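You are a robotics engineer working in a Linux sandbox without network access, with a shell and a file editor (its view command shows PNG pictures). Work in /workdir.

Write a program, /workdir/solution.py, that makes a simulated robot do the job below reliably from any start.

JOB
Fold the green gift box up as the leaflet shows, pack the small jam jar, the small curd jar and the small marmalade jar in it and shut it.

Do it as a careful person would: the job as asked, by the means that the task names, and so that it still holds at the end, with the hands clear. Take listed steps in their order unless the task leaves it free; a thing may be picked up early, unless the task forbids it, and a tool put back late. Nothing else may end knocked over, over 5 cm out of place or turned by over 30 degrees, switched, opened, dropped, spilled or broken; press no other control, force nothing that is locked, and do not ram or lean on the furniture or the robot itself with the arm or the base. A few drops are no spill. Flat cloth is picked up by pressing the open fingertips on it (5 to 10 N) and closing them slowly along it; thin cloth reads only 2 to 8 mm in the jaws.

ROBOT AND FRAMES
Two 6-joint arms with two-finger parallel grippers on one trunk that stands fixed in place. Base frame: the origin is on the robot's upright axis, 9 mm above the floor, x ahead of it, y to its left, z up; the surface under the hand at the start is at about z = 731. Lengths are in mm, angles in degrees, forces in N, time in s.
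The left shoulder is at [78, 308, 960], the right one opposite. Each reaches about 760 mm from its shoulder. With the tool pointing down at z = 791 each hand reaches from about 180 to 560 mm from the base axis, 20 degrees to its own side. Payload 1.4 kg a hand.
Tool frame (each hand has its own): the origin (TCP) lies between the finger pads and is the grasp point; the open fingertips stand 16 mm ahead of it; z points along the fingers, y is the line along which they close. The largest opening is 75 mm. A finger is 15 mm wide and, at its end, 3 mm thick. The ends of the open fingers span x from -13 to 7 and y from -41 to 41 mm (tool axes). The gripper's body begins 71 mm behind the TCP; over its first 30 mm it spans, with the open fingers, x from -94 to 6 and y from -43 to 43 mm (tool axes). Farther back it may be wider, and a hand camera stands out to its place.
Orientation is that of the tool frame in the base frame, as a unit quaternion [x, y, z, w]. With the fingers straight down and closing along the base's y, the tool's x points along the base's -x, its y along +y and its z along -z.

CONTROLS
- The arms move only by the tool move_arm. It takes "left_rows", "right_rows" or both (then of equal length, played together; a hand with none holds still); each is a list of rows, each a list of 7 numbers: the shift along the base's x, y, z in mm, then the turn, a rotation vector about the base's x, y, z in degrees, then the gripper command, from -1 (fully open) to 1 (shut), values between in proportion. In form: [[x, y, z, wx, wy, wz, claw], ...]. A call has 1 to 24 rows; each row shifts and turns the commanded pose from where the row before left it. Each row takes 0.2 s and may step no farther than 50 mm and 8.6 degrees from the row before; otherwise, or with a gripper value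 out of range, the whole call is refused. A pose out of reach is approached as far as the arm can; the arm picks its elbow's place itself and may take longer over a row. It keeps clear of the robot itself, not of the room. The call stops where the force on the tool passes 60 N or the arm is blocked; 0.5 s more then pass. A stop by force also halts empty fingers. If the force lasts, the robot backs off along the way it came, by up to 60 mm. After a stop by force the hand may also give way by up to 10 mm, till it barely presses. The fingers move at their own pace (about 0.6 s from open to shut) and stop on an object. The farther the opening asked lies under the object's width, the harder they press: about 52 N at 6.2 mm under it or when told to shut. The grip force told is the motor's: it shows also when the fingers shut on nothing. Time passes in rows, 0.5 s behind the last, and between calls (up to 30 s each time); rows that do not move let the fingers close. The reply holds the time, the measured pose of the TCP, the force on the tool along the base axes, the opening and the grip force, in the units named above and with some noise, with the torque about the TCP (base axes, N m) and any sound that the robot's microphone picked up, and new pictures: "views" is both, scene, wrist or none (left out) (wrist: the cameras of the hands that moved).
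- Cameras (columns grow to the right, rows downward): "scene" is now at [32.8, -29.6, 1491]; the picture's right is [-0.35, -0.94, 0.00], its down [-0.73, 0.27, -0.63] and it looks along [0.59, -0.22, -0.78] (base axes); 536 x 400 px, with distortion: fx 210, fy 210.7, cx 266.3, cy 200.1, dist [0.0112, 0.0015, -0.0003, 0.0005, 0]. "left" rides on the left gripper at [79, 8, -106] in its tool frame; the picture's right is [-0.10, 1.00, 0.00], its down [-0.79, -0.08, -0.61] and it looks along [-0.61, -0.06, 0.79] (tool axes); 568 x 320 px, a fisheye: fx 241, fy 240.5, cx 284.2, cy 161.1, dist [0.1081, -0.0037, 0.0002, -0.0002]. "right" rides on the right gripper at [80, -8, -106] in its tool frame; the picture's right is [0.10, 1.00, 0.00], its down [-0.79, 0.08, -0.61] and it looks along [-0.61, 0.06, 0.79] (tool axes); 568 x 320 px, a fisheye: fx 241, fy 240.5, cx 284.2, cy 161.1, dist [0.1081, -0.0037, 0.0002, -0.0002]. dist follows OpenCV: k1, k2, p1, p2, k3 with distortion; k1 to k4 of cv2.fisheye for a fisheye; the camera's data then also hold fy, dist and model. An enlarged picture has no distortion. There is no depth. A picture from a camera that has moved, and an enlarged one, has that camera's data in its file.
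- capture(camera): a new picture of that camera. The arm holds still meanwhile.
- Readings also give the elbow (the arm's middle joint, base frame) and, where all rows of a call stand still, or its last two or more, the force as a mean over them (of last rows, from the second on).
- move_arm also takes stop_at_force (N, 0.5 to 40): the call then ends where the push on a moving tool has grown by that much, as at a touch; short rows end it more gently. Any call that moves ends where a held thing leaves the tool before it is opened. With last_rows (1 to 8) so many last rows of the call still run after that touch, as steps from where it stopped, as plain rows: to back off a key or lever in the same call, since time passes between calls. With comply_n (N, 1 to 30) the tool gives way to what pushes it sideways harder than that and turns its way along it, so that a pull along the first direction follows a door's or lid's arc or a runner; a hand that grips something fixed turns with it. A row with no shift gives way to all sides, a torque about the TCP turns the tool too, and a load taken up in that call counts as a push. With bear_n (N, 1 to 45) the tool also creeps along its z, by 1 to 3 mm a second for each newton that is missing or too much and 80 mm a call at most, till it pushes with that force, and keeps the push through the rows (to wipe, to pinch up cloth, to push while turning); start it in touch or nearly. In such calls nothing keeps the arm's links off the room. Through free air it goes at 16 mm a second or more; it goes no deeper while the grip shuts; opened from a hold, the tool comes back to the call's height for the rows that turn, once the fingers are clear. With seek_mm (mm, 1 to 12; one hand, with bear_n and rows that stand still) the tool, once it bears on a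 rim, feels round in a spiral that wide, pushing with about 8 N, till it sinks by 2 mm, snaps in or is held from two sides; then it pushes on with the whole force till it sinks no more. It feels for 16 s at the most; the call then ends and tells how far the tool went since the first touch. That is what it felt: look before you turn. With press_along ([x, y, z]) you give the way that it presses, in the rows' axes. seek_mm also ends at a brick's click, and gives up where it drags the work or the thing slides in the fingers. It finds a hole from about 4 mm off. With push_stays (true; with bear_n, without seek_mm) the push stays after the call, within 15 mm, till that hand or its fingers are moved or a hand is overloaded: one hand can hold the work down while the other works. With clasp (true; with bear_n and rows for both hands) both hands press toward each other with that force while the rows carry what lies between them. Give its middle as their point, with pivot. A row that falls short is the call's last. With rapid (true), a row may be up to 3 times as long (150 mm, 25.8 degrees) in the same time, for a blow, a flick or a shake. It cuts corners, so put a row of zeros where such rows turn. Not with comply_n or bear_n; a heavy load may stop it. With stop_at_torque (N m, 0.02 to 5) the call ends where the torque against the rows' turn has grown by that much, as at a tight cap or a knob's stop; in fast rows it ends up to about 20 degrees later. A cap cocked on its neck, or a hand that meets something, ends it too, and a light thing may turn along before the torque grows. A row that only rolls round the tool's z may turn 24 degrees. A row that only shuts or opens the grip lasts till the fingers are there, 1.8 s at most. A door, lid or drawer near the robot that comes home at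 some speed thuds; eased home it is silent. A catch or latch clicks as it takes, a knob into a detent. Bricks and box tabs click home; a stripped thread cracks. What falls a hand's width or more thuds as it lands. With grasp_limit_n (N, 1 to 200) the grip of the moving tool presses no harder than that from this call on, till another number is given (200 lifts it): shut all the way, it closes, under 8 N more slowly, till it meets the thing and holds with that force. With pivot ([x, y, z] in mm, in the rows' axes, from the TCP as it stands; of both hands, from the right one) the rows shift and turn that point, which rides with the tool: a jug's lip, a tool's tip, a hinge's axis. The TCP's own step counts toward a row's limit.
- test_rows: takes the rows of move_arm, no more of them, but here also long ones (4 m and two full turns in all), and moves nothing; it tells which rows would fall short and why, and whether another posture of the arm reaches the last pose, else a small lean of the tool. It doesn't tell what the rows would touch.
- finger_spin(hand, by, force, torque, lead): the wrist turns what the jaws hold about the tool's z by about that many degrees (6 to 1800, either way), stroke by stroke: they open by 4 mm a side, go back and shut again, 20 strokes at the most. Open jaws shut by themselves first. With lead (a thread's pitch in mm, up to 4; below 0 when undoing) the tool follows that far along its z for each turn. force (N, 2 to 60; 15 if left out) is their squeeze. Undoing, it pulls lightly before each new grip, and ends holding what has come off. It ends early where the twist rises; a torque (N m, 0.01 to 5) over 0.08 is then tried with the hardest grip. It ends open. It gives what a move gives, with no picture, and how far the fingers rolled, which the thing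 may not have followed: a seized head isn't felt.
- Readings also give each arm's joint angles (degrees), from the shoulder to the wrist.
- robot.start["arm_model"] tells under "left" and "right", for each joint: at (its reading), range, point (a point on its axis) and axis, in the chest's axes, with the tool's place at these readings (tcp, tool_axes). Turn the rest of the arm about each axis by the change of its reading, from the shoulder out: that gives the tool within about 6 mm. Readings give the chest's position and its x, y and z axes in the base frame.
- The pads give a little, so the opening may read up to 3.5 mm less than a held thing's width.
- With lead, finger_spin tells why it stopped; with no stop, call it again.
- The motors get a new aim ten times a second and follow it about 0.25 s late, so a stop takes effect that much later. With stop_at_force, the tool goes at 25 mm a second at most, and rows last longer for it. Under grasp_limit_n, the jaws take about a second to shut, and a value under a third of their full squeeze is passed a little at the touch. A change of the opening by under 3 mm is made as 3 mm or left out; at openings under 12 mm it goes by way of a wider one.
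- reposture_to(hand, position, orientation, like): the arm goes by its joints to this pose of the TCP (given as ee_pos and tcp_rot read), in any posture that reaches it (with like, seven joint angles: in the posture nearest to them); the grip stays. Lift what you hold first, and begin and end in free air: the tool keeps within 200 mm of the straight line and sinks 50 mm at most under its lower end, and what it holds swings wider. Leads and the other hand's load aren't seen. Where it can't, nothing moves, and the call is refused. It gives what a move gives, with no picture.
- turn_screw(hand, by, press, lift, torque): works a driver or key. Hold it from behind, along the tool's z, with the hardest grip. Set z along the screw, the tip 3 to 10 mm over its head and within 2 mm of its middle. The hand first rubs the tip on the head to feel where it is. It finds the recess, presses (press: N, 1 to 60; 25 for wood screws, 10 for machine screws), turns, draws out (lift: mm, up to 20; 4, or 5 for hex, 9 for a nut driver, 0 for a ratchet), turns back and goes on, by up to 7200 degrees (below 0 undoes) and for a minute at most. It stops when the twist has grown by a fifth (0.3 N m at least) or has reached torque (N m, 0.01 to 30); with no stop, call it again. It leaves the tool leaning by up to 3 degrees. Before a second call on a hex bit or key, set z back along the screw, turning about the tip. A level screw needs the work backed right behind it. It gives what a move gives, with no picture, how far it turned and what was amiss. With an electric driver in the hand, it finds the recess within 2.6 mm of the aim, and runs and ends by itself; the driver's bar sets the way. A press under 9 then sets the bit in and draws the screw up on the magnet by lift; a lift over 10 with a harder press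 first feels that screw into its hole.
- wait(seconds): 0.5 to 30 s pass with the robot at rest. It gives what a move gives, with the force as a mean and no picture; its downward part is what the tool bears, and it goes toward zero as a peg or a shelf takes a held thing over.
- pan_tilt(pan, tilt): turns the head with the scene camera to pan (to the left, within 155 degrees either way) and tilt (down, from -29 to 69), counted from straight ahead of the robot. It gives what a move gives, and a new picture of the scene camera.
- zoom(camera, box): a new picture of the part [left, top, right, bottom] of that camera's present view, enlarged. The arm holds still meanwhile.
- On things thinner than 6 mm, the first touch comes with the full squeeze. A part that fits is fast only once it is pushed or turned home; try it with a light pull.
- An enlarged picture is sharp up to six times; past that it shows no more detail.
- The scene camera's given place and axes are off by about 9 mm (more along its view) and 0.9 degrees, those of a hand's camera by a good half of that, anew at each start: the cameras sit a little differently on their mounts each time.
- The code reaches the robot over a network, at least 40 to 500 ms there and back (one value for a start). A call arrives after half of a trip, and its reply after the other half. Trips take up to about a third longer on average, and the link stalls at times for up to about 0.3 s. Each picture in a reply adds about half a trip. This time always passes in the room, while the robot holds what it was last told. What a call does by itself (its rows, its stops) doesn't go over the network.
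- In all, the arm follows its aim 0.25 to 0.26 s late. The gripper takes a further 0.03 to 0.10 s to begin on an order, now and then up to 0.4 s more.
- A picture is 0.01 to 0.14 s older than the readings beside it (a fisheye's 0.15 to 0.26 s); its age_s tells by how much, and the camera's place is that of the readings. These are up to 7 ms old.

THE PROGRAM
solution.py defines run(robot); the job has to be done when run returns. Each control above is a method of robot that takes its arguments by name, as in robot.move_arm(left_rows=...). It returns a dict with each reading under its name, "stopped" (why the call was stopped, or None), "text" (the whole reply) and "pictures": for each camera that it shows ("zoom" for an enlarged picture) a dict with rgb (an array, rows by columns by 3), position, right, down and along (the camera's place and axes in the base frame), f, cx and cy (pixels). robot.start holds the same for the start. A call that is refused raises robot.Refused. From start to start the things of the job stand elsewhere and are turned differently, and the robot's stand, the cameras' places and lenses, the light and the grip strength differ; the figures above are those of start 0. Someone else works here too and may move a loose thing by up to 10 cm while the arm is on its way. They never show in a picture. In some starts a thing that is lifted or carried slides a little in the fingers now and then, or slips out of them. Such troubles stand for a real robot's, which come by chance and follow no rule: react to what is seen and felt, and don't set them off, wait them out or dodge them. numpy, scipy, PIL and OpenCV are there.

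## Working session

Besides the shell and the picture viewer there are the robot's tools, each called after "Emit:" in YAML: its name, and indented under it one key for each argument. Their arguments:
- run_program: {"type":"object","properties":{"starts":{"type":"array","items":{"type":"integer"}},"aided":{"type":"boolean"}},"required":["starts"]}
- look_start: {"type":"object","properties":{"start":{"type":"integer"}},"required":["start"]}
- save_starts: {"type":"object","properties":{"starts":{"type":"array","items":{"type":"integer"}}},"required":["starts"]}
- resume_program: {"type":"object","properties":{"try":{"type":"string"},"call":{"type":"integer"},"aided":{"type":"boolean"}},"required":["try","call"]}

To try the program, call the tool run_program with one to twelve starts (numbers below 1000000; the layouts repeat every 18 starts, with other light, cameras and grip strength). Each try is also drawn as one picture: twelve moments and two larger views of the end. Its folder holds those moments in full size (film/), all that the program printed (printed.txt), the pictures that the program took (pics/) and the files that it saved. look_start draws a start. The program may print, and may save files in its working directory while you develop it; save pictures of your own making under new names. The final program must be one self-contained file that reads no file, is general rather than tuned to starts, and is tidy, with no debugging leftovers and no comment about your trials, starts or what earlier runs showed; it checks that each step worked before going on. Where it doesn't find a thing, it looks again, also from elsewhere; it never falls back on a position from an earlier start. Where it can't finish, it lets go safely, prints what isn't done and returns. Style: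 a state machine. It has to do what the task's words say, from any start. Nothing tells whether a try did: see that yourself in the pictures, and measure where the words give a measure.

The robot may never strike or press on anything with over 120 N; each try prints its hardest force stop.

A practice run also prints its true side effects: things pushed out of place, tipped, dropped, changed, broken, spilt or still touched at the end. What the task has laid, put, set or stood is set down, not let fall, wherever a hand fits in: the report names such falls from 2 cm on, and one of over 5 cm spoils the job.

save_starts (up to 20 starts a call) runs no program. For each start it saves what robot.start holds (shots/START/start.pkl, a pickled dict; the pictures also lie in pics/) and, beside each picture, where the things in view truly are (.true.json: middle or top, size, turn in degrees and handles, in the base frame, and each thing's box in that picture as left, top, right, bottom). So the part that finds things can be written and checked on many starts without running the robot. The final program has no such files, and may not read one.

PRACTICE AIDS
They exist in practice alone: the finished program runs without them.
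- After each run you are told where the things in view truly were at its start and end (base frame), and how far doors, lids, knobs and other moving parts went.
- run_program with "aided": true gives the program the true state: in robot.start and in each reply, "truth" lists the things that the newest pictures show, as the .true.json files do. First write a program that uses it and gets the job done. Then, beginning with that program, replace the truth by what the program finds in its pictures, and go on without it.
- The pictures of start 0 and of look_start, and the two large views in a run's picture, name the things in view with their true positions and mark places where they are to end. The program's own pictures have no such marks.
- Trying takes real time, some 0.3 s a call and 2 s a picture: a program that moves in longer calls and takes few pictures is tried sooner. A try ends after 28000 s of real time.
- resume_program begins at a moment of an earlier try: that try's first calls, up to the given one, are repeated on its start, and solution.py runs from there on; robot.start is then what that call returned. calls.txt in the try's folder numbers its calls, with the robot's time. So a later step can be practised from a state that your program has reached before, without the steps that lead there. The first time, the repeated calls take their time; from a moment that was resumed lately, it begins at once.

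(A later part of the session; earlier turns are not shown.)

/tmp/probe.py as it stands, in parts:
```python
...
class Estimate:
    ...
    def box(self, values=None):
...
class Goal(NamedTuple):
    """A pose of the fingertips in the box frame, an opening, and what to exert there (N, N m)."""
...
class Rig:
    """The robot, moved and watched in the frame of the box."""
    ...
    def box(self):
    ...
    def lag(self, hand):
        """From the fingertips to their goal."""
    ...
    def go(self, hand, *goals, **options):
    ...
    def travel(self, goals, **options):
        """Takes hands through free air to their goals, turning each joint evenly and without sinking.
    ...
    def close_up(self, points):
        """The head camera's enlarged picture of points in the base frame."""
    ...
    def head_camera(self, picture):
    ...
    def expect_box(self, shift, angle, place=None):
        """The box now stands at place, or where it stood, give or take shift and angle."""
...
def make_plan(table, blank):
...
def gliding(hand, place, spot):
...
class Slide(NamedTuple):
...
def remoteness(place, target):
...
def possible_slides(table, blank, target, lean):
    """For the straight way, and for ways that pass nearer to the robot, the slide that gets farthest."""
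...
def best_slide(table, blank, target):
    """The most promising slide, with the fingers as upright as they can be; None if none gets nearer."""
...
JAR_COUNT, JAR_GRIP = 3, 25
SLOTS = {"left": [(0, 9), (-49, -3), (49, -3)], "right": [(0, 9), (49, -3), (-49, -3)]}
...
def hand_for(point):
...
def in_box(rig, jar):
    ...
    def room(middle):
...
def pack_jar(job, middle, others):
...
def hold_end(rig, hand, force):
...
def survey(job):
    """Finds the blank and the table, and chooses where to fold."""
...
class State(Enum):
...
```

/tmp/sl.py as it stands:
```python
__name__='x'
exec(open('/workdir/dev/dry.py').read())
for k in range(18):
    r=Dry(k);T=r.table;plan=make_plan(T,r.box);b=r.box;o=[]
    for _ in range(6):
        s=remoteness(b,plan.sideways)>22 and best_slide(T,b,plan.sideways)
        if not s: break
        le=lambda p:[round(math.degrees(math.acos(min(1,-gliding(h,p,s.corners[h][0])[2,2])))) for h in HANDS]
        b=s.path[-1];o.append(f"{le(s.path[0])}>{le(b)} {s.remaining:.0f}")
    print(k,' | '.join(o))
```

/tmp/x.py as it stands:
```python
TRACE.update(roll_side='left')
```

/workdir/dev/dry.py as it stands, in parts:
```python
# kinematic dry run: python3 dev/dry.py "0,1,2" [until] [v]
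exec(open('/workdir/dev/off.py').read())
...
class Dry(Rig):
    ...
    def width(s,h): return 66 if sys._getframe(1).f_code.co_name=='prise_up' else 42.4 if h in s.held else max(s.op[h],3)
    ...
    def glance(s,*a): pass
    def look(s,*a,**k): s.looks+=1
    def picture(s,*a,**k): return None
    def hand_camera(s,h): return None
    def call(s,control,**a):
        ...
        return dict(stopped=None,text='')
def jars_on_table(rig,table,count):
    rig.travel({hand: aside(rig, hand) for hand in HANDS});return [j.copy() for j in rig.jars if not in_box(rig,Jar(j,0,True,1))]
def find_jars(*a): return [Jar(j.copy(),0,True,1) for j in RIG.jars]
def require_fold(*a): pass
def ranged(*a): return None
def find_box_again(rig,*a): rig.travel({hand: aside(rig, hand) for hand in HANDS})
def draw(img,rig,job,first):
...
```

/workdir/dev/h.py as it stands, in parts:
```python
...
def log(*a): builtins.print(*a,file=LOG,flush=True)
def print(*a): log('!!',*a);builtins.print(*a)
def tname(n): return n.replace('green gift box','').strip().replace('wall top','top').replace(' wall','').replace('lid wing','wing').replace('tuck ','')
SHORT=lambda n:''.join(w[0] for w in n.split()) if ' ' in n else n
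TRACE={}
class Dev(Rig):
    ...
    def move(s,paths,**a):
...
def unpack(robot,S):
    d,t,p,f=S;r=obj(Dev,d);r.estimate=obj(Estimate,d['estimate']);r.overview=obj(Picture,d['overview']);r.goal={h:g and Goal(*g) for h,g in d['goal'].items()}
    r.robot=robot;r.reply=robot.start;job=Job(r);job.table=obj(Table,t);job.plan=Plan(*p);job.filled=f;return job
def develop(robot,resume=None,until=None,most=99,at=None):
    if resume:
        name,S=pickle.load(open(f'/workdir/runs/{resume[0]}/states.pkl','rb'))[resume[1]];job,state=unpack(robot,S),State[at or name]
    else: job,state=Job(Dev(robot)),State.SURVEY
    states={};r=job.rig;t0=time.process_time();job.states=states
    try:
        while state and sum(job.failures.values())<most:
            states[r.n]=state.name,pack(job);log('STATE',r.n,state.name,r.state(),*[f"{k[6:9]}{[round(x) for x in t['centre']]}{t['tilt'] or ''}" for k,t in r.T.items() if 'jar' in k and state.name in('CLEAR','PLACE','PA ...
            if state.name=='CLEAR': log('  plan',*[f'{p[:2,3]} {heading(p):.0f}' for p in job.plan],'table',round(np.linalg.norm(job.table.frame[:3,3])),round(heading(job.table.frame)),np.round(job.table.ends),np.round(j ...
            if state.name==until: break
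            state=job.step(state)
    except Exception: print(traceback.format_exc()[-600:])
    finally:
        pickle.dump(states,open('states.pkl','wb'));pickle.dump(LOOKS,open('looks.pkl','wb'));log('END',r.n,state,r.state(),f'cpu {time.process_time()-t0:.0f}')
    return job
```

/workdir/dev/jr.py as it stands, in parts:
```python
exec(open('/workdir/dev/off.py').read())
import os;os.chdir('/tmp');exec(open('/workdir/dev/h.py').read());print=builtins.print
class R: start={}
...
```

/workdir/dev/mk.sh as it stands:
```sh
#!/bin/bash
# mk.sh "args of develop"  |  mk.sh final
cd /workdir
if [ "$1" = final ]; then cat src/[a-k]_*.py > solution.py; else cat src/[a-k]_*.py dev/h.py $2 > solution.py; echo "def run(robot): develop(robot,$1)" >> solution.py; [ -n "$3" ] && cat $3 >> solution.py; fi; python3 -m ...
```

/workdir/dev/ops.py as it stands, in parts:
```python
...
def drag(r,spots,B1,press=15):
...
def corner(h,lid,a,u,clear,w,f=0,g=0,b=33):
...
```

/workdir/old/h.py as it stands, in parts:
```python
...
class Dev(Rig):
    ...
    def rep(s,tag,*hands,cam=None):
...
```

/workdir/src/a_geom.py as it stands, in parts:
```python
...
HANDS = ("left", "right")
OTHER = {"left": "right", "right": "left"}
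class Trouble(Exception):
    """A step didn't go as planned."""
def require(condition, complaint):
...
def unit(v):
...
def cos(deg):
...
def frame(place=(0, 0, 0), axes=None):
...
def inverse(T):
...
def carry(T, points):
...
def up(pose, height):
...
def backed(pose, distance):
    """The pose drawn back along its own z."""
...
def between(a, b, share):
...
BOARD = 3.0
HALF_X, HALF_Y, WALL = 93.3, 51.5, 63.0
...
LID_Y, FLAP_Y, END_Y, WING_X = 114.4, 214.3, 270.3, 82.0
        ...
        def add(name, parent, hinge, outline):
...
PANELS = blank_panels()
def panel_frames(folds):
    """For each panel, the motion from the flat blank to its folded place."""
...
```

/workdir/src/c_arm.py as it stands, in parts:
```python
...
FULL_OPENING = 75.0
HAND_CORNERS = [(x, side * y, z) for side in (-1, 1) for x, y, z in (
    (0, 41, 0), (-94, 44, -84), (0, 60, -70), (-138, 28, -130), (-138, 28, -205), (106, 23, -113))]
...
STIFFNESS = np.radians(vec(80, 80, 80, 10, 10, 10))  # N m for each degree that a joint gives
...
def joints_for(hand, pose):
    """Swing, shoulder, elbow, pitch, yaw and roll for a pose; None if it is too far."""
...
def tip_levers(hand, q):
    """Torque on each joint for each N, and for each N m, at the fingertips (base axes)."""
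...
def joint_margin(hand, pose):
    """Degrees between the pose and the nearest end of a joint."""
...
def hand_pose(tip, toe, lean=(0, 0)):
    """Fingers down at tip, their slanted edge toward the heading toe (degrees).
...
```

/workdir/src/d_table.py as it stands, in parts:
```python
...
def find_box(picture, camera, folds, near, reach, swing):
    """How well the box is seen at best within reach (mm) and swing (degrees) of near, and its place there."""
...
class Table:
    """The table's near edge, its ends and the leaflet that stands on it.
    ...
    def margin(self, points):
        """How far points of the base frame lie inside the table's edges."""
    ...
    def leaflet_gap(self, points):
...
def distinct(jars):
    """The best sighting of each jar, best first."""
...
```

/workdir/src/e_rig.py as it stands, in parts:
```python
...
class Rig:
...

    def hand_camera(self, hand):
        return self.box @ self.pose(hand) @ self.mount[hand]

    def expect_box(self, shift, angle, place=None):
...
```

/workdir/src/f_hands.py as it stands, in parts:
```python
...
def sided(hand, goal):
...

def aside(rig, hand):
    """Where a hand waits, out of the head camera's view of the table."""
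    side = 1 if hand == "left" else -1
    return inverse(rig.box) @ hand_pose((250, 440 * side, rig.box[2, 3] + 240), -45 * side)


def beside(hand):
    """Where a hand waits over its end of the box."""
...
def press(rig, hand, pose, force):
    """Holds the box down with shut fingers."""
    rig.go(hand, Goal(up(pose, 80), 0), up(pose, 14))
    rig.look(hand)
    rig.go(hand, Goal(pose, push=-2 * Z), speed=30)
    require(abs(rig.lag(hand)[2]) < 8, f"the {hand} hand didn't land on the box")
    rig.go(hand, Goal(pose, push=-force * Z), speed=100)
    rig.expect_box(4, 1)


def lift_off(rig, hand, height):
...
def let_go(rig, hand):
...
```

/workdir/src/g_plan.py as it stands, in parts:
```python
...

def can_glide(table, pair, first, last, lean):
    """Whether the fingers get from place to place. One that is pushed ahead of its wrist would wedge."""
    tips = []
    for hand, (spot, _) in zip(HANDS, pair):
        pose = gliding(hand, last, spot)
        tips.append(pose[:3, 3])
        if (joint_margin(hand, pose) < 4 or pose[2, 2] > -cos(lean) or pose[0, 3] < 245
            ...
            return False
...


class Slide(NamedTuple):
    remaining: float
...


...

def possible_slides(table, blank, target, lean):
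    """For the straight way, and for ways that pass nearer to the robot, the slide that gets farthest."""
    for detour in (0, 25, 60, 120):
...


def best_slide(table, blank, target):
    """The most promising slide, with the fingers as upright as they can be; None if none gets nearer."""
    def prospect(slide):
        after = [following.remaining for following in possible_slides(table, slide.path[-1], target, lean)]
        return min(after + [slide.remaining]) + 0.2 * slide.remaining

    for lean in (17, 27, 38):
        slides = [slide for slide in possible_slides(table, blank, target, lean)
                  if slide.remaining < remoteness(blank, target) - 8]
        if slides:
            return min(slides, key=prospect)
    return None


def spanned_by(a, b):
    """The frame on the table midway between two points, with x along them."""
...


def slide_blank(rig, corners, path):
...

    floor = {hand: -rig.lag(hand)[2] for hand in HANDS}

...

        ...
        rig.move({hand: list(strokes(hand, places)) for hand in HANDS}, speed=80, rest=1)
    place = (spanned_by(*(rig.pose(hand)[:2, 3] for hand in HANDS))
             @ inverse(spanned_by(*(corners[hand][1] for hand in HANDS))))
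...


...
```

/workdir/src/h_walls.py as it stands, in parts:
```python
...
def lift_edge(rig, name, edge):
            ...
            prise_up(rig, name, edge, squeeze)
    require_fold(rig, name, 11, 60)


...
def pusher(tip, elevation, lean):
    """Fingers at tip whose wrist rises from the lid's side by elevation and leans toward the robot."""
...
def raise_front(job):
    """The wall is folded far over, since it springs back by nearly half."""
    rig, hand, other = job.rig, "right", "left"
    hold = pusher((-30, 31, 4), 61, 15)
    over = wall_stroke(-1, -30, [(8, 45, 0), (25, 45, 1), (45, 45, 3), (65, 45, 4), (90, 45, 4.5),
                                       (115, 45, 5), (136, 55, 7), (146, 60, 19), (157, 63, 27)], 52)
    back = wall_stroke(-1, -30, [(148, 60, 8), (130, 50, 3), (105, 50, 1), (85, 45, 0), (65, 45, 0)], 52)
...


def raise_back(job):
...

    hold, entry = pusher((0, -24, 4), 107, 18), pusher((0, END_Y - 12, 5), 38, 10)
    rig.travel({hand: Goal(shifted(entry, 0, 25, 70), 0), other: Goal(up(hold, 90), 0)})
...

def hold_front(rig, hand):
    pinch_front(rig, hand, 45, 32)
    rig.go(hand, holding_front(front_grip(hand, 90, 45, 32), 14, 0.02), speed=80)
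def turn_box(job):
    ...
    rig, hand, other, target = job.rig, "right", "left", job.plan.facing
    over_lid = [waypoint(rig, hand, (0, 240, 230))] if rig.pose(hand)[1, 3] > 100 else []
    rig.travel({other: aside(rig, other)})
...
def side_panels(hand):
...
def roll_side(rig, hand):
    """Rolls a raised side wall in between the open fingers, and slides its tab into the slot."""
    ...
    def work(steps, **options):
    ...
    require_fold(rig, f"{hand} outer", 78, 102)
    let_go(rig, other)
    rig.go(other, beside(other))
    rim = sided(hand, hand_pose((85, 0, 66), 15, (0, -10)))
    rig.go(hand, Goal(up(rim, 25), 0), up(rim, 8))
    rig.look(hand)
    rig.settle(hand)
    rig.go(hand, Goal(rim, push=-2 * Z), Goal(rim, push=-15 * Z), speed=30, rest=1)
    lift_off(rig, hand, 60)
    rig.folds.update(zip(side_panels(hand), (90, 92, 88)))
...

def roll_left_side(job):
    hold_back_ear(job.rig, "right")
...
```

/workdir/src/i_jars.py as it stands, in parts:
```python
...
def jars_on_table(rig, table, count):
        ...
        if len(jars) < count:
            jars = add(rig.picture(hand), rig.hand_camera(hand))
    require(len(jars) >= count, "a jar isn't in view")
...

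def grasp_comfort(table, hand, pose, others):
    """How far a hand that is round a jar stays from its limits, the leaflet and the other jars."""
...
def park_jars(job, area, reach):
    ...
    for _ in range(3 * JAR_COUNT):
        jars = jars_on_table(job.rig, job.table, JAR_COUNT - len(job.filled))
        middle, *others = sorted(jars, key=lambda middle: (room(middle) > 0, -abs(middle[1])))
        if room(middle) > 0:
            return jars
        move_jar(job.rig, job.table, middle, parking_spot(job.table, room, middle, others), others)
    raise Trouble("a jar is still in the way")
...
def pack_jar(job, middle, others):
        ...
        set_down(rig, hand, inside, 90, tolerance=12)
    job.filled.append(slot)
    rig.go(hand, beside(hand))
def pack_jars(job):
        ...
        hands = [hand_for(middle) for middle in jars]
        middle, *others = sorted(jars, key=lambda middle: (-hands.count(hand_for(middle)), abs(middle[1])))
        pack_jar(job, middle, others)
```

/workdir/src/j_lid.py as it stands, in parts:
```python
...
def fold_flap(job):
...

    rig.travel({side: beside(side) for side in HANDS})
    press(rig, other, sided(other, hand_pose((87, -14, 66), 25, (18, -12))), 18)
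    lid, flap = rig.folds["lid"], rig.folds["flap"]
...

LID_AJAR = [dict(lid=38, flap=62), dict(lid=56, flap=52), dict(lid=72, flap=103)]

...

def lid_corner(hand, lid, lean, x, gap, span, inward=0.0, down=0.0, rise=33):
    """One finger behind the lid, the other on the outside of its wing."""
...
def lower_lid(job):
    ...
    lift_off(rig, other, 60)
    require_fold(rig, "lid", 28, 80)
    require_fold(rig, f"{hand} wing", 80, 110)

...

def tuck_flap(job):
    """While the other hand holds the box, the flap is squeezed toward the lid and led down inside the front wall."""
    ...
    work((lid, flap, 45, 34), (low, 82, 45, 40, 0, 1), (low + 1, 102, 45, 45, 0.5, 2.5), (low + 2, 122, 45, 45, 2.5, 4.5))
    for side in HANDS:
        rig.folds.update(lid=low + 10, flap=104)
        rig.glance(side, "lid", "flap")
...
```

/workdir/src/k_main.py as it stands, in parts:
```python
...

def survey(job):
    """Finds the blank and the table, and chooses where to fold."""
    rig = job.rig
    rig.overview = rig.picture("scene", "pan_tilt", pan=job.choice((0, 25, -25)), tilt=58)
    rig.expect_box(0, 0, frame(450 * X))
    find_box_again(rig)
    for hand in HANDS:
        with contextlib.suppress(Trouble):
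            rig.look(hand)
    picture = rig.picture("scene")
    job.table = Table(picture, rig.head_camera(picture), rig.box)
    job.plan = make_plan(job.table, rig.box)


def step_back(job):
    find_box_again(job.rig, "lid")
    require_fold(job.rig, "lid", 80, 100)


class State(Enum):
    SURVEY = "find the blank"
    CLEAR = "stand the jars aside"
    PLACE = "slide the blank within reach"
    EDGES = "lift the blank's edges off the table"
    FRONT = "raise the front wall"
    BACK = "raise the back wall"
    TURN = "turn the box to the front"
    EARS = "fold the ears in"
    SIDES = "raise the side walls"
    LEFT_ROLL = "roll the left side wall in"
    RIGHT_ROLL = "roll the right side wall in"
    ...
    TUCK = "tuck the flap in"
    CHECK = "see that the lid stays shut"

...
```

```bash
cd /workdir && python3 - <<'E'
import sys;sys.path.insert(0,'dev');from ed import F
f=F('e_')
f.rep('''    def hand_camera(self, hand):
        return self.box @ self.pose(hand) @ self.mount[hand]
''','''    def view(self, camera):
        """A new picture, and its camera's true pose."""
        picture = self.picture(camera)
        if camera == "scene":
            return picture, self.head_camera(picture)
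        return picture, self.box @ self.pose(camera) @ self.mount[camera]
''')
f=F('f_')
f.rep("rig.go(hand, Goal(up(pose, 80), 0), up(pose, 14))","rig.go(hand, Goal(backed(up(pose, 14), 70), 0), up(pose, 14))")
f.rep('''def aside(rig, hand):
    """Where a hand waits, out of the head camera's view of the table."""
    side = 1 if hand == "left" else -1
    return inverse(rig.box) @ hand_pose((250, 440 * side, rig.box[2, 3] + 240), -45 * side)''','''def aside(rig, hand, x=250, y=440, toe=-45):
    """Where a hand waits, out of the head camera's view of the table."""
    side = 1 if hand == "left" else -1
    return inverse(rig.box) @ hand_pose((x, y * side, rig.box[2, 3] + 240), toe * side)''')
f.cut("def find_box_again",None,'''def search_box(rig, camera, shapes):
    """Takes the hands aside, and finds where the box stands and which of the shapes (sets of folds) it has."""
    rig.travel({hand: aside(rig, hand) for hand in HANDS})
    view, flat = rig.view(camera), max(map(abs, rig.folds.values())) < 40
    sightings = [(*find_box(*view, folds, rig.box, *((500, 180) if flat else (200, 87))), folds) for folds in shapes]
    score, place, folds = max(sightings, key=lambda sighting: sighting[0])
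    require(score > 0.4, "the box isn't in view")
    rig.folds = dict(folds)
    rig.expect_box(10, 4, place)
    unsure = [name for name in PANELS if np.ptp([shape[name] for shape in shapes]) > 10]
    rig.look(camera, *unsure, doubt=8, otherwise=[shape for shape in shapes if shape != folds])
''')

f=F('g_')
f.cut("def can_glide","class Slide",'''class Style(NamedTuple):
    """How far gliding fingers may lean and sink, and how much nearer that has to bring the blank."""
    lean: float
    wedge: float
    price: float


STYLES = Style(17, 0.42, 0), Style(27, 0.5, 12), Style(38, 0.7, 35)


def can_glide(table, pair, first, last, style):
    """Whether the fingers get the blank from place to place.

    One that is pushed ahead of its wrist would wedge, and the notch doesn't keep the other one in its corner.
    """
    tips, notched = [], any(spot[0] == 0 for spot, _ in pair)
    for hand, (spot, _) in zip(HANDS, pair):
        pose = gliding(hand, last, spot)
        tips.append(pose[:3, 3])
        if (joint_margin(hand, pose) < 4 or pose[2, 2] > -cos(style.lean) or pose[0, 3] < 245
                or table.margin(tips[-1]) < 20 or table.leaflet_gap(carry(pose, HAND_CORNERS)).min() < 10):
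            return False
        levers = tip_levers(hand, joints_for(hand, pose))[0]
        sinking, step = (levers[:, 2] / STIFFNESS) @ levers, carry(last, (*spot, 0)) - carry(first, (*spot, 0))
        length = np.linalg.norm(step)
        if (sinking @ step > sinking[2] * (style.wedge * length + 1)
                or notched and np.sign(spot[0]) * step @ last[:3, 0] > 0.2 * length + 1):
            return False
    return tips[0][1] - tips[1][1] > 215


''')
f.rep("possible_slides(table, blank, target, lean):\n    \"\"\"For","possible_slides(table, blank, target, style):\n    \"\"\"For").rep("first, last, lean):\n                    break","first, last, style):\n                    break")
f.cut("def best_slide","def spanned_by",'''def best_slide(table, blank, target):
    """The slide that promises most together with the next one; None if none gets nearer."""
    best, least = None, math.inf
    for style in STYLES:
        for slide in possible_slides(table, blank, target, style) if least > style.price else ():
            if slide.remaining < remoteness(blank, target) - 8:
                after = [following.remaining for following in possible_slides(table, slide.path[-1], target, style)]
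                prospect = min(after + [slide.remaining]) + 0.2 * slide.remaining + style.price
                if prospect < least:
                    best, least = slide, prospect
    return best


''')
f.cut("    floor = {hand","    place = (spanned_by",'''    floor, drag = {hand: -rig.lag(hand)[2] for hand in HANDS}, dict.fromkeys(HANDS, 2.0)

    def glide(place, ways):
        """Each finger learns from its lag how hard the table drags at it."""
        goals = {}
        for hand, way in ways.items():
            seated = pose(hand, place, 1)
            inward, down = unit((seated - pose(hand, place, 0))[:3, 3]), 2.8 - 0.8 * (rig.box[0, :3] @ way)
            goals[hand] = [Goal(up(seated, floor[hand]), push=drag[hand] * way + inward - down * Z)]
        rig.move(goals, speed=60)
        for hand, way in ways.items():
            drag[hand] = np.clip(drag[hand] + 0.09 * rig.lag(hand) @ way, 0.2, 7)

    places = path[:1] + [between(a, b, share) for a, b in zip(path, path[1:]) for share in (0.5, 1)]
    for place in places:
        steps = {hand: (pose(hand, place, 1) - rig.goal[hand].pose)[:3, 3] * (1, 1, 0) for hand in HANDS}
        ways = {hand: step / max(3, np.linalg.norm(step)) for hand, step in steps.items()}
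        for _ in range(4):
            glide(place, ways)
            if max(rig.lag(hand) @ ways[hand] for hand in HANDS) < (4 if place is places[-1] else 10):
                break
''')

f=F('h_')
f.rep("    require_fold(rig, name, 11, 60)","    require_fold(rig, name, 11, 105)")
f.rep('''    rig, hand, other = job.rig, "right", "left"
    hold = pusher((-30, 31''','''    rig, hand, other = job.rig, "right", "left"
    if rig.folds["front"] > 75:
        return
    hold = pusher((-30, 31''')
f.rep('''    hold, entry = pusher((0, -24, 4)''','''    if rig.folds["back"] > 70:
        return
    hold, entry = pusher((0, -24, 4)''')
f.rep('''    over_lid = [waypoint''','''    if remoteness(rig.box, target) < 30:
        return
    over_lid = [waypoint''')
f.rep('''    let_go(rig, other)
    rig.go(other, beside(other))
    rim = sided(hand, hand_pose((85, 0, 66), 15, (0, -10)))
    rig.go(hand, Goal(up(rim, 25), 0), up(rim, 8))''','''    let_go(rig, other)
    rig.go(other, beside(other))


def lock_side(rig, hand):
    """Presses on a rolled wall, so that its tab clicks home."""
    rim = sided(hand, hand_pose((85, 0, 66), 15, (0, -10)))
    rig.go(hand, Goal(up(rim, 30), 0), up(rim, 8))''')
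f.cut("def roll_left_side",None,'''def finish_side(rig, hand, hold):
    if rig.folds[f"{hand} outer"] < 78:
        rig.travel({OTHER[hand]: up(beside(OTHER[hand]), 15)})
        hold(rig, OTHER[hand])
        roll_side(rig, hand)
    lock_side(rig, hand)


def roll_left_side(job):
    finish_side(job.rig, "left", hold_back_ear)


def roll_right_side(job):
    finish_side(job.rig, "right", hold_front)
''')

f=F('i_')
f.cut("def jars_on_table","def grasp_comfort",'''def jars_on_table(job):
    """The middles of the jars that stand outside the box. If the hands hide one, they wait elsewhere."""
    rig, table, jars = job.rig, job.table, []

    def with_those_in(picture, camera):
        seen = [jar for jar in find_jars(picture, camera, rig.box[2, 3])
                if table.margin(jar.middle) > 0 and jar.middle[0] < 850]
        job.filled |= {slot_of(rig, jar) for jar in seen if jar.upright and in_box(rig, jar)}
        return distinct(jars + [jar for jar in seen if not in_box(rig, jar)])

    def missing():
        return len(jars) + len(job.filled) < JAR_COUNT

    for waiting in ((), (330, 230, 40)):
        rig.travel({hand: aside(rig, hand, *waiting) for hand in HANDS})
        for along in np.linspace(table.ends[0], table.ends[1] - 500, 3):
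            strip = list(itertools.product((0, 520), (along, along + 500), rig.box[2:3, 3]))
            picture = rig.close_up(carry(table.frame, strip))
            jars = with_those_in(picture, rig.head_camera(picture))
        for hand in HANDS:
            if missing():
                jars = with_those_in(*rig.view(hand))
        if not missing():
            return [jar.middle for jar in jars[:JAR_COUNT - len(job.filled)]]
    raise Trouble("a jar isn't in view")


''')
f.rep('''def jars_on_table''','''def slot_of(rig, jar):
    return min(SLOTS["left"], key=lambda slot: np.linalg.norm(carry(rig.box, (*slot, 0)) - jar.middle))


def jars_on_table''')
f.rep("rig.picture(hand), rig.hand_camera(hand)","rig.view(hand)")
f.rep('''        jars = jars_on_table(job.rig, job.table, JAR_COUNT - len(job.filled))
        middle, *others = sorted(jars, key=lambda middle: (room(middle) > 0, -abs(middle[1])))
        if room(middle) > 0:
            return jars
''','''        jars = jars_on_table(job)
        if all(room(middle) > 0 for middle in jars):
            return jars
        middle, *others = sorted(jars, key=lambda middle: (room(middle) > 0, -abs(middle[1])))
''')
f.rep("job.filled.append(slot)","job.filled.add(slot)")
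f.rep('''        middle, *others = sorted(jars, key=lambda middle: (-hands.count(hand_for(middle)), abs(middle[1])))
        pack_jar(job, middle, others)''','''        jars.sort(key=lambda middle: (-hands.count(hand_for(middle)), abs(middle[1])))
        if jars:
            pack_jar(job, jars[0], jars[1:])''')

f=F('j_')
f.cut("LID_AJAR =","def lid_corner",'''LID_PLACES = [dict(lid=38, flap=62), dict(lid=56, flap=52), dict(lid=72, flap=103), dict(lid=81, flap=98),
              dict(lid=91, flap=88)]


def look_at_lid(rig, hand):
    """Seen from low beside the box, the lid stands out against what is behind it."""
    rig.travel({side: beside(side) for side in HANDS})
    rig.travel({hand: Goal(sided(hand, hand_pose((150, -25, 40), 90, (66, -20))), FULL_OPENING)})
    rig.look(hand, "lid", "flap", doubt=6, otherwise=LID_PLACES)
    rig.travel({hand: beside(hand)})


def wings_inside(rig):
    return rig.folds["lid"] > 28 and all(80 < rig.folds[f"{hand} wing"] < 110 for hand in HANDS)


''')
f.rep('''    hold_front(rig, hand)
    for side in (other, hand):''','''    if wings_inside(rig):
        return
    rig.travel({side: beside(side) for side in HANDS})
    hold_front(rig, hand)
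    for side in (other, hand):''')
f.rep('''    require_fold(rig, "lid", 28, 80)
    require_fold(rig, f"{hand} wing", 80, 110)''','''    require(wings_inside(rig), "the lid doesn't stay down with its wings inside")''')
f.rep('''    rig.travel({side: beside(side) for side in HANDS})
    hold_end(rig, other, 26)''','''    if is_tucked(rig):
        return
    rig.travel({side: beside(side) for side in HANDS})
    hold_end(rig, other, 26)''')
f.rep("def tuck_flap(job):",'''def flap_edge(rig):
    return carry(panel_frames(rig.folds)["flap"], (0, END_Y, BOARD / 2))


def is_tucked(rig):
    _, y, z = flap_edge(rig)
    return y > -HALF_Y - 10 and z < WALL - 8


def tuck_flap(job):''')
f.cut('''    for side in HANDS:
        rig.folds.update(lid=low + 10''',None,'''    rig.folds.update(lid=low + 11, flap=110)
    rig.glance(hand, "lid", "flap")
    require(flap_edge(rig)[1] > -HALF_Y, "the flap wouldn't pass inside the front wall")
    work((60, 120, 45, 45, 4, 4.5), (76, 100, 0, 40, 4, 0, 58), (90, 90, 0, 40, 5, 0, 68), (91, 90, 0, 40, 10, 0, 68))
    rig.go(hand, Goal(rig.pose(hand), FULL_OPENING))
    for side in (hand, other):
        lift_off(rig, side, 80)
    rig.folds.update(LID_PLACES[-1])
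    look_at_lid(rig, hand)
    require(is_tucked(rig), "the flap has stayed outside")


def press_lid(job):
    rig, hand = job.rig, "right"
    home = hand_pose((0, -38, WALL + 2), 90, (10, -10))
    rig.travel({hand: Goal(up(home, 75), 0)})
    rig.go(hand, Goal(home, push=-2 * Z), speed=30)
    rig.go(hand, Goal(home, push=-job.choice((14, 20, 26)) * Z), speed=40, rest=5)
    lift_off(rig, hand, 75)
    look_at_lid(rig, hand)
    require_fold(rig, "lid", 86, 100)
''')

f=F('k_')
f.cut("def survey","class State",'''def survey(job):
    """Finds the blank and the table, and chooses where to fold."""
    rig = job.rig
    rig.overview = rig.picture("scene", "pan_tilt", pan=job.choice((0, 25, -25)), tilt=58)
    rig.expect_box(0, 0, frame(450 * X))
    search_box(rig, "scene", [rig.folds])
    picture, (x, y) = rig.picture("scene"), rig.box[:2, 3]
    rig.travel({hand: aside(rig, hand, np.clip(x - 130, 290, 380), np.clip(170 + side * y, 0, 420), -25)
                for hand, side in zip(HANDS, (1, -1))})
    for hand in HANDS:
        rig.look(hand)
    job.table = Table(picture, rig.head_camera(picture), rig.box)
    job.plan = make_plan(job.table, rig.box)


def step_back(job):
    search_box(job.rig, "scene", job.shapes)
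    require_fold(job.rig, "lid", 76, 105)


def recover(job):
    """Finds the box again after a mishap, from another camera at each try."""
    if job.plan:
        search_box(job.rig, job.choice(("scene", *HANDS)), job.shapes + [job.rig.folds])
        if wings_inside(job.rig):
            look_at_lid(job.rig, "right")
    job.failures[State.RECOVER] = 0


''')
f.cut('''    CHECK = "see''',None,'''    SHUT = "press the lid home"
    CHECK = "see that the lid stays shut"
    RECOVER = "find the box again"


class Step(NamedTuple):
    """A state's work, the earlier states to go over when it fails, and the folds that it changes, in their order."""
    work: Callable
    rests_on: tuple = ()
    stages: list = []


def ears(wall, angle):
    return {f"{hand} {wall} ear": angle for hand in HANDS}


def roll_stages(hand):
    return [{"back": 84}, *(dict(zip(side_panels(hand), angles)) for angles in ((50, 45, 60), (90, 92, 88)))]


STEPS = {
    State.SURVEY: Step(survey),
    State.CLEAR: Step(clear_jars),
    State.PLACE: Step(place_blank, (State.CLEAR,)),
    State.EDGES: Step(lift_edges, (State.CLEAR, State.PLACE), [{"front": 18}, {"flap": 18}]),
    State.FRONT: Step(raise_front, (State.EDGES,), [{"front": 45}, {"front": 86, **ears("front", -35)}]),
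    State.BACK: Step(raise_back, (State.EDGES,), [{"back": 38}, {"back": 82, "lid": -32, **ears("back", -35)}]),
    State.TURN: Step(turn_box),
    State.EARS: Step(fold_ears, (State.TURN,), [{"right front ear": 85}, {"right back ear": 85},
                                                {"left front ear": 85, "front": 66}, {"left back ear": 85, "back": 60}]),
    State.SIDES: Step(raise_sides, (State.TURN,), [{"front": 80}, {"right outer": 37}, {"left outer": 37}]),
    State.LEFT_ROLL: Step(roll_left_side, (State.TURN, State.SIDES), roll_stages("left")),
    State.RIGHT_ROLL: Step(roll_right_side, (State.TURN, State.SIDES), roll_stages("right")),
    State.PACK: Step(pack_jars, (State.TURN,)),
    State.WINGS: Step(fold_wings, (State.TURN,), [{"left wing": 55}, {"right wing": 55}]),
    State.FLAP: Step(fold_flap, (State.TURN,), [{"flap": 65}, {"lid": -10}]),
    State.LID: Step(lower_lid, (), [{"left wing": 88}, {"right wing": 88}, {"lid": 18}, LID_PLACES[0]]),
    State.TUCK: Step(tuck_flap, (State.LID,), LID_PLACES),
    State.SHUT: Step(press_lid, (State.LID, State.TUCK), LID_PLACES),
    State.CHECK: Step(step_back, (State.LID, State.TUCK, State.SHUT), LID_PLACES),
    State.RECOVER: Step(recover),
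}
TRIES = 4


class Job:
    """Runs the states in their order. When one fails, the hands let go, the box is found again and it starts over."""

    def __init__(self, rig):
        self.rig = rig
        self.table = self.plan = self.state = None
        self.shapes = []
        self.filled = set()
        self.done = {State.RECOVER}
        self.failures = Counter()

    def choice(self, ways):
        """Another of the ways for each new try at a state."""
        return ways[self.failures[self.state] % len(ways)]

    def to_do(self):
        return [state for state in State if state not in self.done]

    def release(self):
        """Takes the load off both hands, opens them and draws them clear."""
        rig = self.rig
        for hand in HANDS:
            pose, opening = rig.pose(hand), min(FULL_OPENING, rig.width(hand) + 14)
            for goal in (pose, Goal(pose, opening), backed(pose, 50), up(backed(pose, 50), 70)):
                with contextlib.suppress(Trouble):
                    rig.go(hand, goal, speed=100, grasp_limit_n=200)

    def step(self, state):
        """Does the state's work and returns the next state, or None at the end."""
        self.state, step = state, STEPS[state]
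        if state is not State.RECOVER:
            self.shapes = list(itertools.accumulate(step.stages, operator.or_, initial=dict(self.rig.folds)))
        try:
            step.work(self)
        except (Trouble, ValueError, cv2.error) as trouble:
            print(f"Trying to {state.value}: {trouble}.")
            self.release()
            self.failures[state] += 1
            if self.failures[state] == TRIES:
                return None
            self.done -= set(step.rests_on)
            return State.RECOVER
        self.done.add(state)
        return next(iter(self.to_do()), None)


def run(robot):
    job, state = Job(Rig(robot)), State.SURVEY
    while state:
        state = job.step(state)
    left = "; ".join(state.value for state in job.to_do())
    print(f"Not done: {left}." if left else "The box is folded, packed and shut.")
''')
f=F('dev/h.py')
f.rep("job.filled=f;","job.filled=set(f);").rep("State[at or name]\n","State[at or name];job.done|=set(list(State)[:list(State).index(state)])\n")
f.rep("def print(*a): log('!!',*a);builtins.print(*a)","def print(*a):\n    log('!!',*a);builtins.print(*a)\n    if sys.exc_info()[0] not in (None,Trouble): log('!! EXC',traceback.format_exc()[-900:])")
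f=F('dev/dry.py');f.rep("def hand_camera(s,h): return None","def view(s,h): return None,None")
E
head -24 src/a_geom.py; sed -n '60,100p' dev/dry.py
```

```text
import contextlib
import copy
import itertools
import math
import re
import time
from collections import Counter
from enum import Enum
from typing import NamedTuple

import cv2
import numpy as np
from scipy.spatial.transform import Rotation

X, Y, Z = np.eye(3)
HANDS = ("left", "right")
OTHER = {"left": "right", "right": "left"}


class Trouble(Exception):
    """A step didn't go as planned."""


def require(condition, complaint):
        if worst: s.notes.append((w,worst))
        return dict(stopped=None,text='')
def jars_on_table(rig,table,count):
    rig.travel({hand: aside(rig, hand) for hand in HANDS});return [j.copy() for j in rig.jars if not in_box(rig,Jar(j,0,True,1))]
def find_jars(*a): return [Jar(j.copy(),0,True,1) for j in RIG.jars]
def require_fold(*a): pass
def ranged(*a): return None
def find_box_again(rig,*a): rig.travel({hand: aside(rig, hand) for hand in HANDS})
def draw(img,rig,job,first):
    px=lambda p:np.round(np.array([700-np.asarray(p)[...,1],950-np.asarray(p)[...,0]]).T*0.3).astype(np.int32)
    T=job.table
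    if first:
        cv2.polylines(img,[px(carry(T.frame,[(0,T.ends[0],0),(0,T.ends[1],0),(620,T.ends[1],0),(620,T.ends[0],0)]))],True,(0,0,0))
        f,r,l=T.leaflet;cv2.polylines(img,[px(carry(T.frame,[(f,r,0),(f,l,0)]))],True,(0,0,0),2)
        for part in work_area(T,rig.box,job.plan): cv2.polylines(img,[px(part[:,0])],True,(220,200,160))
    for o in box_outlines(rig.folds): cv2.polylines(img,[px(carry(rig.box,o))],True,(0,160,0) if first else (200,0,0))
    for j in rig.jars: cv2.circle(img,tuple(px(j).tolist()),6,(0,140,255) if first else (0,0,200),-1 if first else 1)
if __name__=='__main__':
  ks=eval('['+sys.argv[1]+']') if sys.argv[1]!='all' else range(18);until=sys.argv[2] if len(sys.argv)>2 else 'END';verbose=len(sys.argv)>3;tiles=[]
  for k in ks:
    RIG=r=Dry(k);job=Job(r);job.table=r.table;job.plan=make_plan(job.table,r.box)
    print('==',k,*[f'{p[:2,3]} {heading(p):.0f}' for p in job.plan],end=' ')
    img=np.full((270,420,3),255,np.uint8);draw(img,r,job,True);cv2.putText(img,str(k),(5,20),0,.6,(0,0,0));out=[];drawn=False
    for st in ORDER[1:]:
        if st.name==until: break
        r.notes=[];c=r.calls
        try: ACTIONS[st](job)
        except Trouble as e:
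            import traceback;out.append(f'  {st.name} FAILED {e} '+' '.join(f'{f.name}:{f.lineno}' for f in traceback.extract_tb(e.__traceback__)[1:4]));break
        finally:
            for w,n in r.notes:
                n={a:b for a,b in n.items() if verbose or a[1:] in('ands','jm','trunk','table','leaflet','jar')}
                if n: out.append(f'  {st.name} {w} '+' '.join(f'{a}={b:.0f}' for a,b in n.items()))
        if st.name=='PLACE': print('slides',(r.calls-c)/5,end=' ');draw(img,r,job,False);drawn=True
    if not drawn: draw(img,r,job,False)
    print('calls',r.calls,'rows',r.rows,'looks',r.looks);[print(o) for o in out];tiles.append(img)
  tiles+=[tiles[0]*0]*(-len(tiles)%3);cv2.imwrite('/workdir/view/dry.png',np.vstack([np.hstack(tiles[i:i+3]) for i in range(0,len(tiles),3)]))
```

```bash
cd /workdir && python3 - <<'E'
import sys;sys.path.insert(0,'dev');from ed import F
F('a_').rep("import math\n","import math\nimport operator\n").rep("import NamedTuple","import Callable, NamedTuple")
F('h_').rep("remoteness(rig.box, target) < 30","remoteness(rig.box, target) < 45")
f=F('dev/dry.py');f.rep("def jars_on_table(rig,table,count):\n    ","def jars_on_table(job):\n    rig=job.rig;").rep("def find_box_again","def search_box").rep("ORDER[1:]","list(State)[1:-1]").rep("ACTIONS[st](job)","job.state=st;STEPS[st].work(job)").rep("(r.calls-c)/5","r.calls-c")
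E
dev/mk.sh final; (time python3 /tmp/sl.py) > /tmp/sl.txt 2>&1 & python3 dev/dry.py all 2>&1 | cut -c1-150; wait; cat /tmp/sl.txt
```

```text
== 0 [395.   0.] -175 [420.   0.] -90 slides 55 calls 397 rows 2203 looks 80
  BACK raise_back:126 hands=17
  LID pinch_front:153 Rjar=7
  LID let_go:68 Rjar=9
== 1 [405.   0.] -175 [420.   0.] -90 slides 36 calls 378 rows 2179 looks 76
  BACK raise_back:126 hands=17
  LID pinch_front:153 Rjar=7
  LID let_go:68 Rjar=9
== 2 [405.   0.] -175 [420.   0.] -90 slides 23 calls 373 rows 2216 looks 72
  BACK raise_back:126 hands=17
  LID pinch_front:153 Rjar=7
  LID let_go:68 Rjar=9
== 3 [415.   0.] -175 [420.   0.] -90 slides 28 calls 362 rows 2110 looks 76
  BACK raise_back:126 hands=17
  LID pinch_front:153 Rjar=7
  LID let_go:68 Rjar=9
== 4 [395.   0.] -175 [420.   0.] -90 slides 40 calls 382 rows 2166 looks 76
  CLEAR take_jar:87 Ljm=5
  BACK raise_back:126 hands=17
  LID pinch_front:153 Rjar=7
  LID let_go:68 Rjar=9
== 5 [395.   0.] -175 [420.   0.] -90 slides 65 calls 391 rows 2107 looks 80
  BACK raise_back:126 hands=17
  LID pinch_front:153 Rjar=7
  LID let_go:68 Rjar=9
== 6 [395.   0.] -175 [420.   0.] -90 slides 40 calls 382 rows 2184 looks 76
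  BACK raise_back:126 hands=17
  LID pinch_front:153 Rjar=7
  LID let_go:68 Rjar=9
== 7 [445.   0.] -172 [450.   0.] -90 calls 33 rows 128 looks 8
  PLACE FAILED the blank doesn't slide to its place place_blank:210 require:27
== 8 [395.   0.] -175 [420.   0.] -90 slides 30 calls 380 rows 2202 looks 76
  BACK raise_back:126 hands=17
  LID pinch_front:153 Rjar=7
  LID let_go:68 Rjar=9
== 9 [395.   0.] -175 [420.   0.] -90 slides 17 calls 359 rows 2140 looks 72
  BACK raise_back:126 hands=17
  LID pinch_front:153 Rjar=7
  LID let_go:68 Rjar=9
== 10 [395.   0.] -175 [420.   0.] -90 slides 53 calls 403 rows 2232 looks 80
  BACK raise_back:126 hands=17
  LID pinch_front:153 Rjar=7
  LID let_go:68 Rjar=9
== 11 [395.   0.] -175 [420.   0.] -90 slides 47 calls 365 rows 2098 looks 80
  BACK raise_back:126 hands=17
  EARS fold_ear:206 Lleaflet=-15
  EARS fold_ear:211 Lleaflet=-24
  EARS fold_ear:216 Lleaflet=-5
  LID pinch_front:153 Rjar=7
  LID let_go:68 Rjar=9
== 12 [395.   0.] -175 [420.   0.] -90 slides 36 calls 378 rows 2163 looks 76
  BACK raise_back:126 hands=17
  LID pinch_front:153 Rjar=7
  LID let_go:68 Rjar=9
== 13 [395.   0.] -175 [410.   0.] -90 slides 9 calls 351 rows 2106 looks 72
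  BACK raise_back:109 Rleaflet=-10
  BACK raise_back:126 hands=17
  EARS fold_ear:206 Rleaflet=-41
  EARS fold_ear:211 Rleaflet=-50
  EARS fold_ear:216 Rleaflet=-35
  LID pinch_front:153 Rjar=7
  LID let_go:68 Rjar=9
  LID lower_lid:127 Rleaflet=-28
== 14 [415.   0.] -175 [420.   0.] -90 slides 45 calls 371 rows 2116 looks 80
  BACK raise_back:126 hands=17
  LID pinch_front:153 Rjar=7
  LID let_go:68 Rjar=9
== 15 [395.   0.] -175 [410.   0.] -90 calls 17 rows 92 looks 0
  PLACE FAILED the blank doesn't slide to its place place_blank:210 require:27
== 16 [395.   0.] -175 [400.   0.] -90 slides 34 calls 384 rows 2203 looks 76
  CLEAR move_jar:147 Lleaflet=-10
  BACK raise_back:126 hands=17
  LID pinch_front:153 Rjar=7
  LID let_go:68 Rjar=9
== 17 [395.   0.] -175 [420.   0.] -90 slides 42 calls 376 rows 2108 looks 76
  BACK raise_back:126 hands=17
  LID pinch_front:153 Rjar=7
  LID let_go:68 Rjar=9
0 [0, 14]>[7, 0] 98 | [7, 0]>[10, 0] 25 | [0, 0]>[0, 0] 0
1 [0, 5]>[6, 0] 76 | [0, 12]>[0, 0] 0
2 [19, 10]>[17, 0] 0
3 [0, 3]>[11, 0] 48 | [0, 12]>[0, 2] 0
4 [0, 16]>[6, 0] 50 | [0, 5]>[0, 0] 0
5 [0, 0]>[3, 5] 335 | [0, 0]>[23, 4] 48 | [0, 8]>[0, 0] 0
6 [0, 15]>[6, 0] 75 | [0, 10]>[0, 0] 0
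7 [0, 0]>[0, 0] 124 | [4, 16]>[0, 13] 52
8 [0, 0]>[3, 0] 69 | [0, 8]>[0, 0] 0
9 [26, 0]>[15, 0] 0
10 [0, 18]>[22, 0] 207 | [0, 0]>[4, 4] 51 | [0, 3]>[0, 0] 0
11 [0, 22]>[7, 25] 351 | [0, 0]>[23, 5] 54 | [0, 8]>[0, 0] 0
12 [0, 14]>[3, 0] 75 | [0, 15]>[0, 0] 0
13 [0, 5]>[0, 0] 0
14 [0, 36]>[4, 0] 105 | [4, 0]>[11, 0] 52 | [0, 15]>[0, 2] 0
15 
16 [7, 0]>[1, 0] 60 | [0, 12]>[0, 8] 0
17 [14, 0]>[4, 3] 75 | [0, 8]>[0, 0] 0

real	0m13.708s
user	0m13.341s
sys	0m0.178s
```

```bash
cd /workdir && python3 - <<'E'
import sys;sys.path.insert(0,'dev');from ed import F
f=F('g_')
f.rep('''"""How far gliding fingers may lean and sink, and how much nearer that has to bring the blank."""
    lean: float
    wedge: float
''','''"""How far gliding fingers may lean, sink and pull out of a corner, and how much that has to gain."""
    lean: float
    wedge: float
    pull: float
''').rep("Style(17, 0.42, 0), Style(27, 0.5, 12), Style(38, 0.7, 35)","Style(17, 0.42, 0.2, 0), Style(27, 0.5, 0.2, 12), Style(27, 0.5, 1, 30), Style(38, 0.7, 0.2, 35)").rep("> 0.2 * length + 1","> style.pull * length + 1")
f.rep('''            inward, down = unit((seated - pose(hand, place, 0))[:3, 3]), 2.8 - 0.8 * (rig.box[0, :3] @ way)
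            goals[hand] = [Goal(up(seated, floor[hand]), push=drag[hand] * way + inward - down * Z)]''','''            inward = unit((seated - pose(hand, place, 0))[:3, 3]) + unit((pose(OTHER[hand], place, 1) - seated)[:3, 3])
            down = 2.8 - 0.8 * (rig.box[0, :3] @ way)
            goals[hand] = [Goal(up(seated, floor[hand]), push=drag[hand] * way + 0.75 * inward - down * Z)]''')
E
python3 /tmp/sl.py | grep -E '^(0|5|7|11|14|15) '; echo "TRACE.update(glide='scene')" > /tmp/x.py; dev/mk.sh "until='EDGES',most=3"
```

```text
0 [0, 14]>[7, 0] 98 | [7, 0]>[10, 0] 25 | [0, 0]>[0, 0] 0
5 [0, 0]>[3, 5] 335 | [0, 0]>[23, 4] 48 | [0, 8]>[0, 0] 0
7 [19, 0]>[0, 4] 28
11 [0, 22]>[7, 25] 351 | [0, 0]>[23, 5] 54 | [0, 8]>[0, 0] 0
14 [0, 36]>[4, 0] 105 | [4, 0]>[11, 0] 52 | [0, 15]>[0, 2] 0
15 [0, 0]>[0, 8] 0
```

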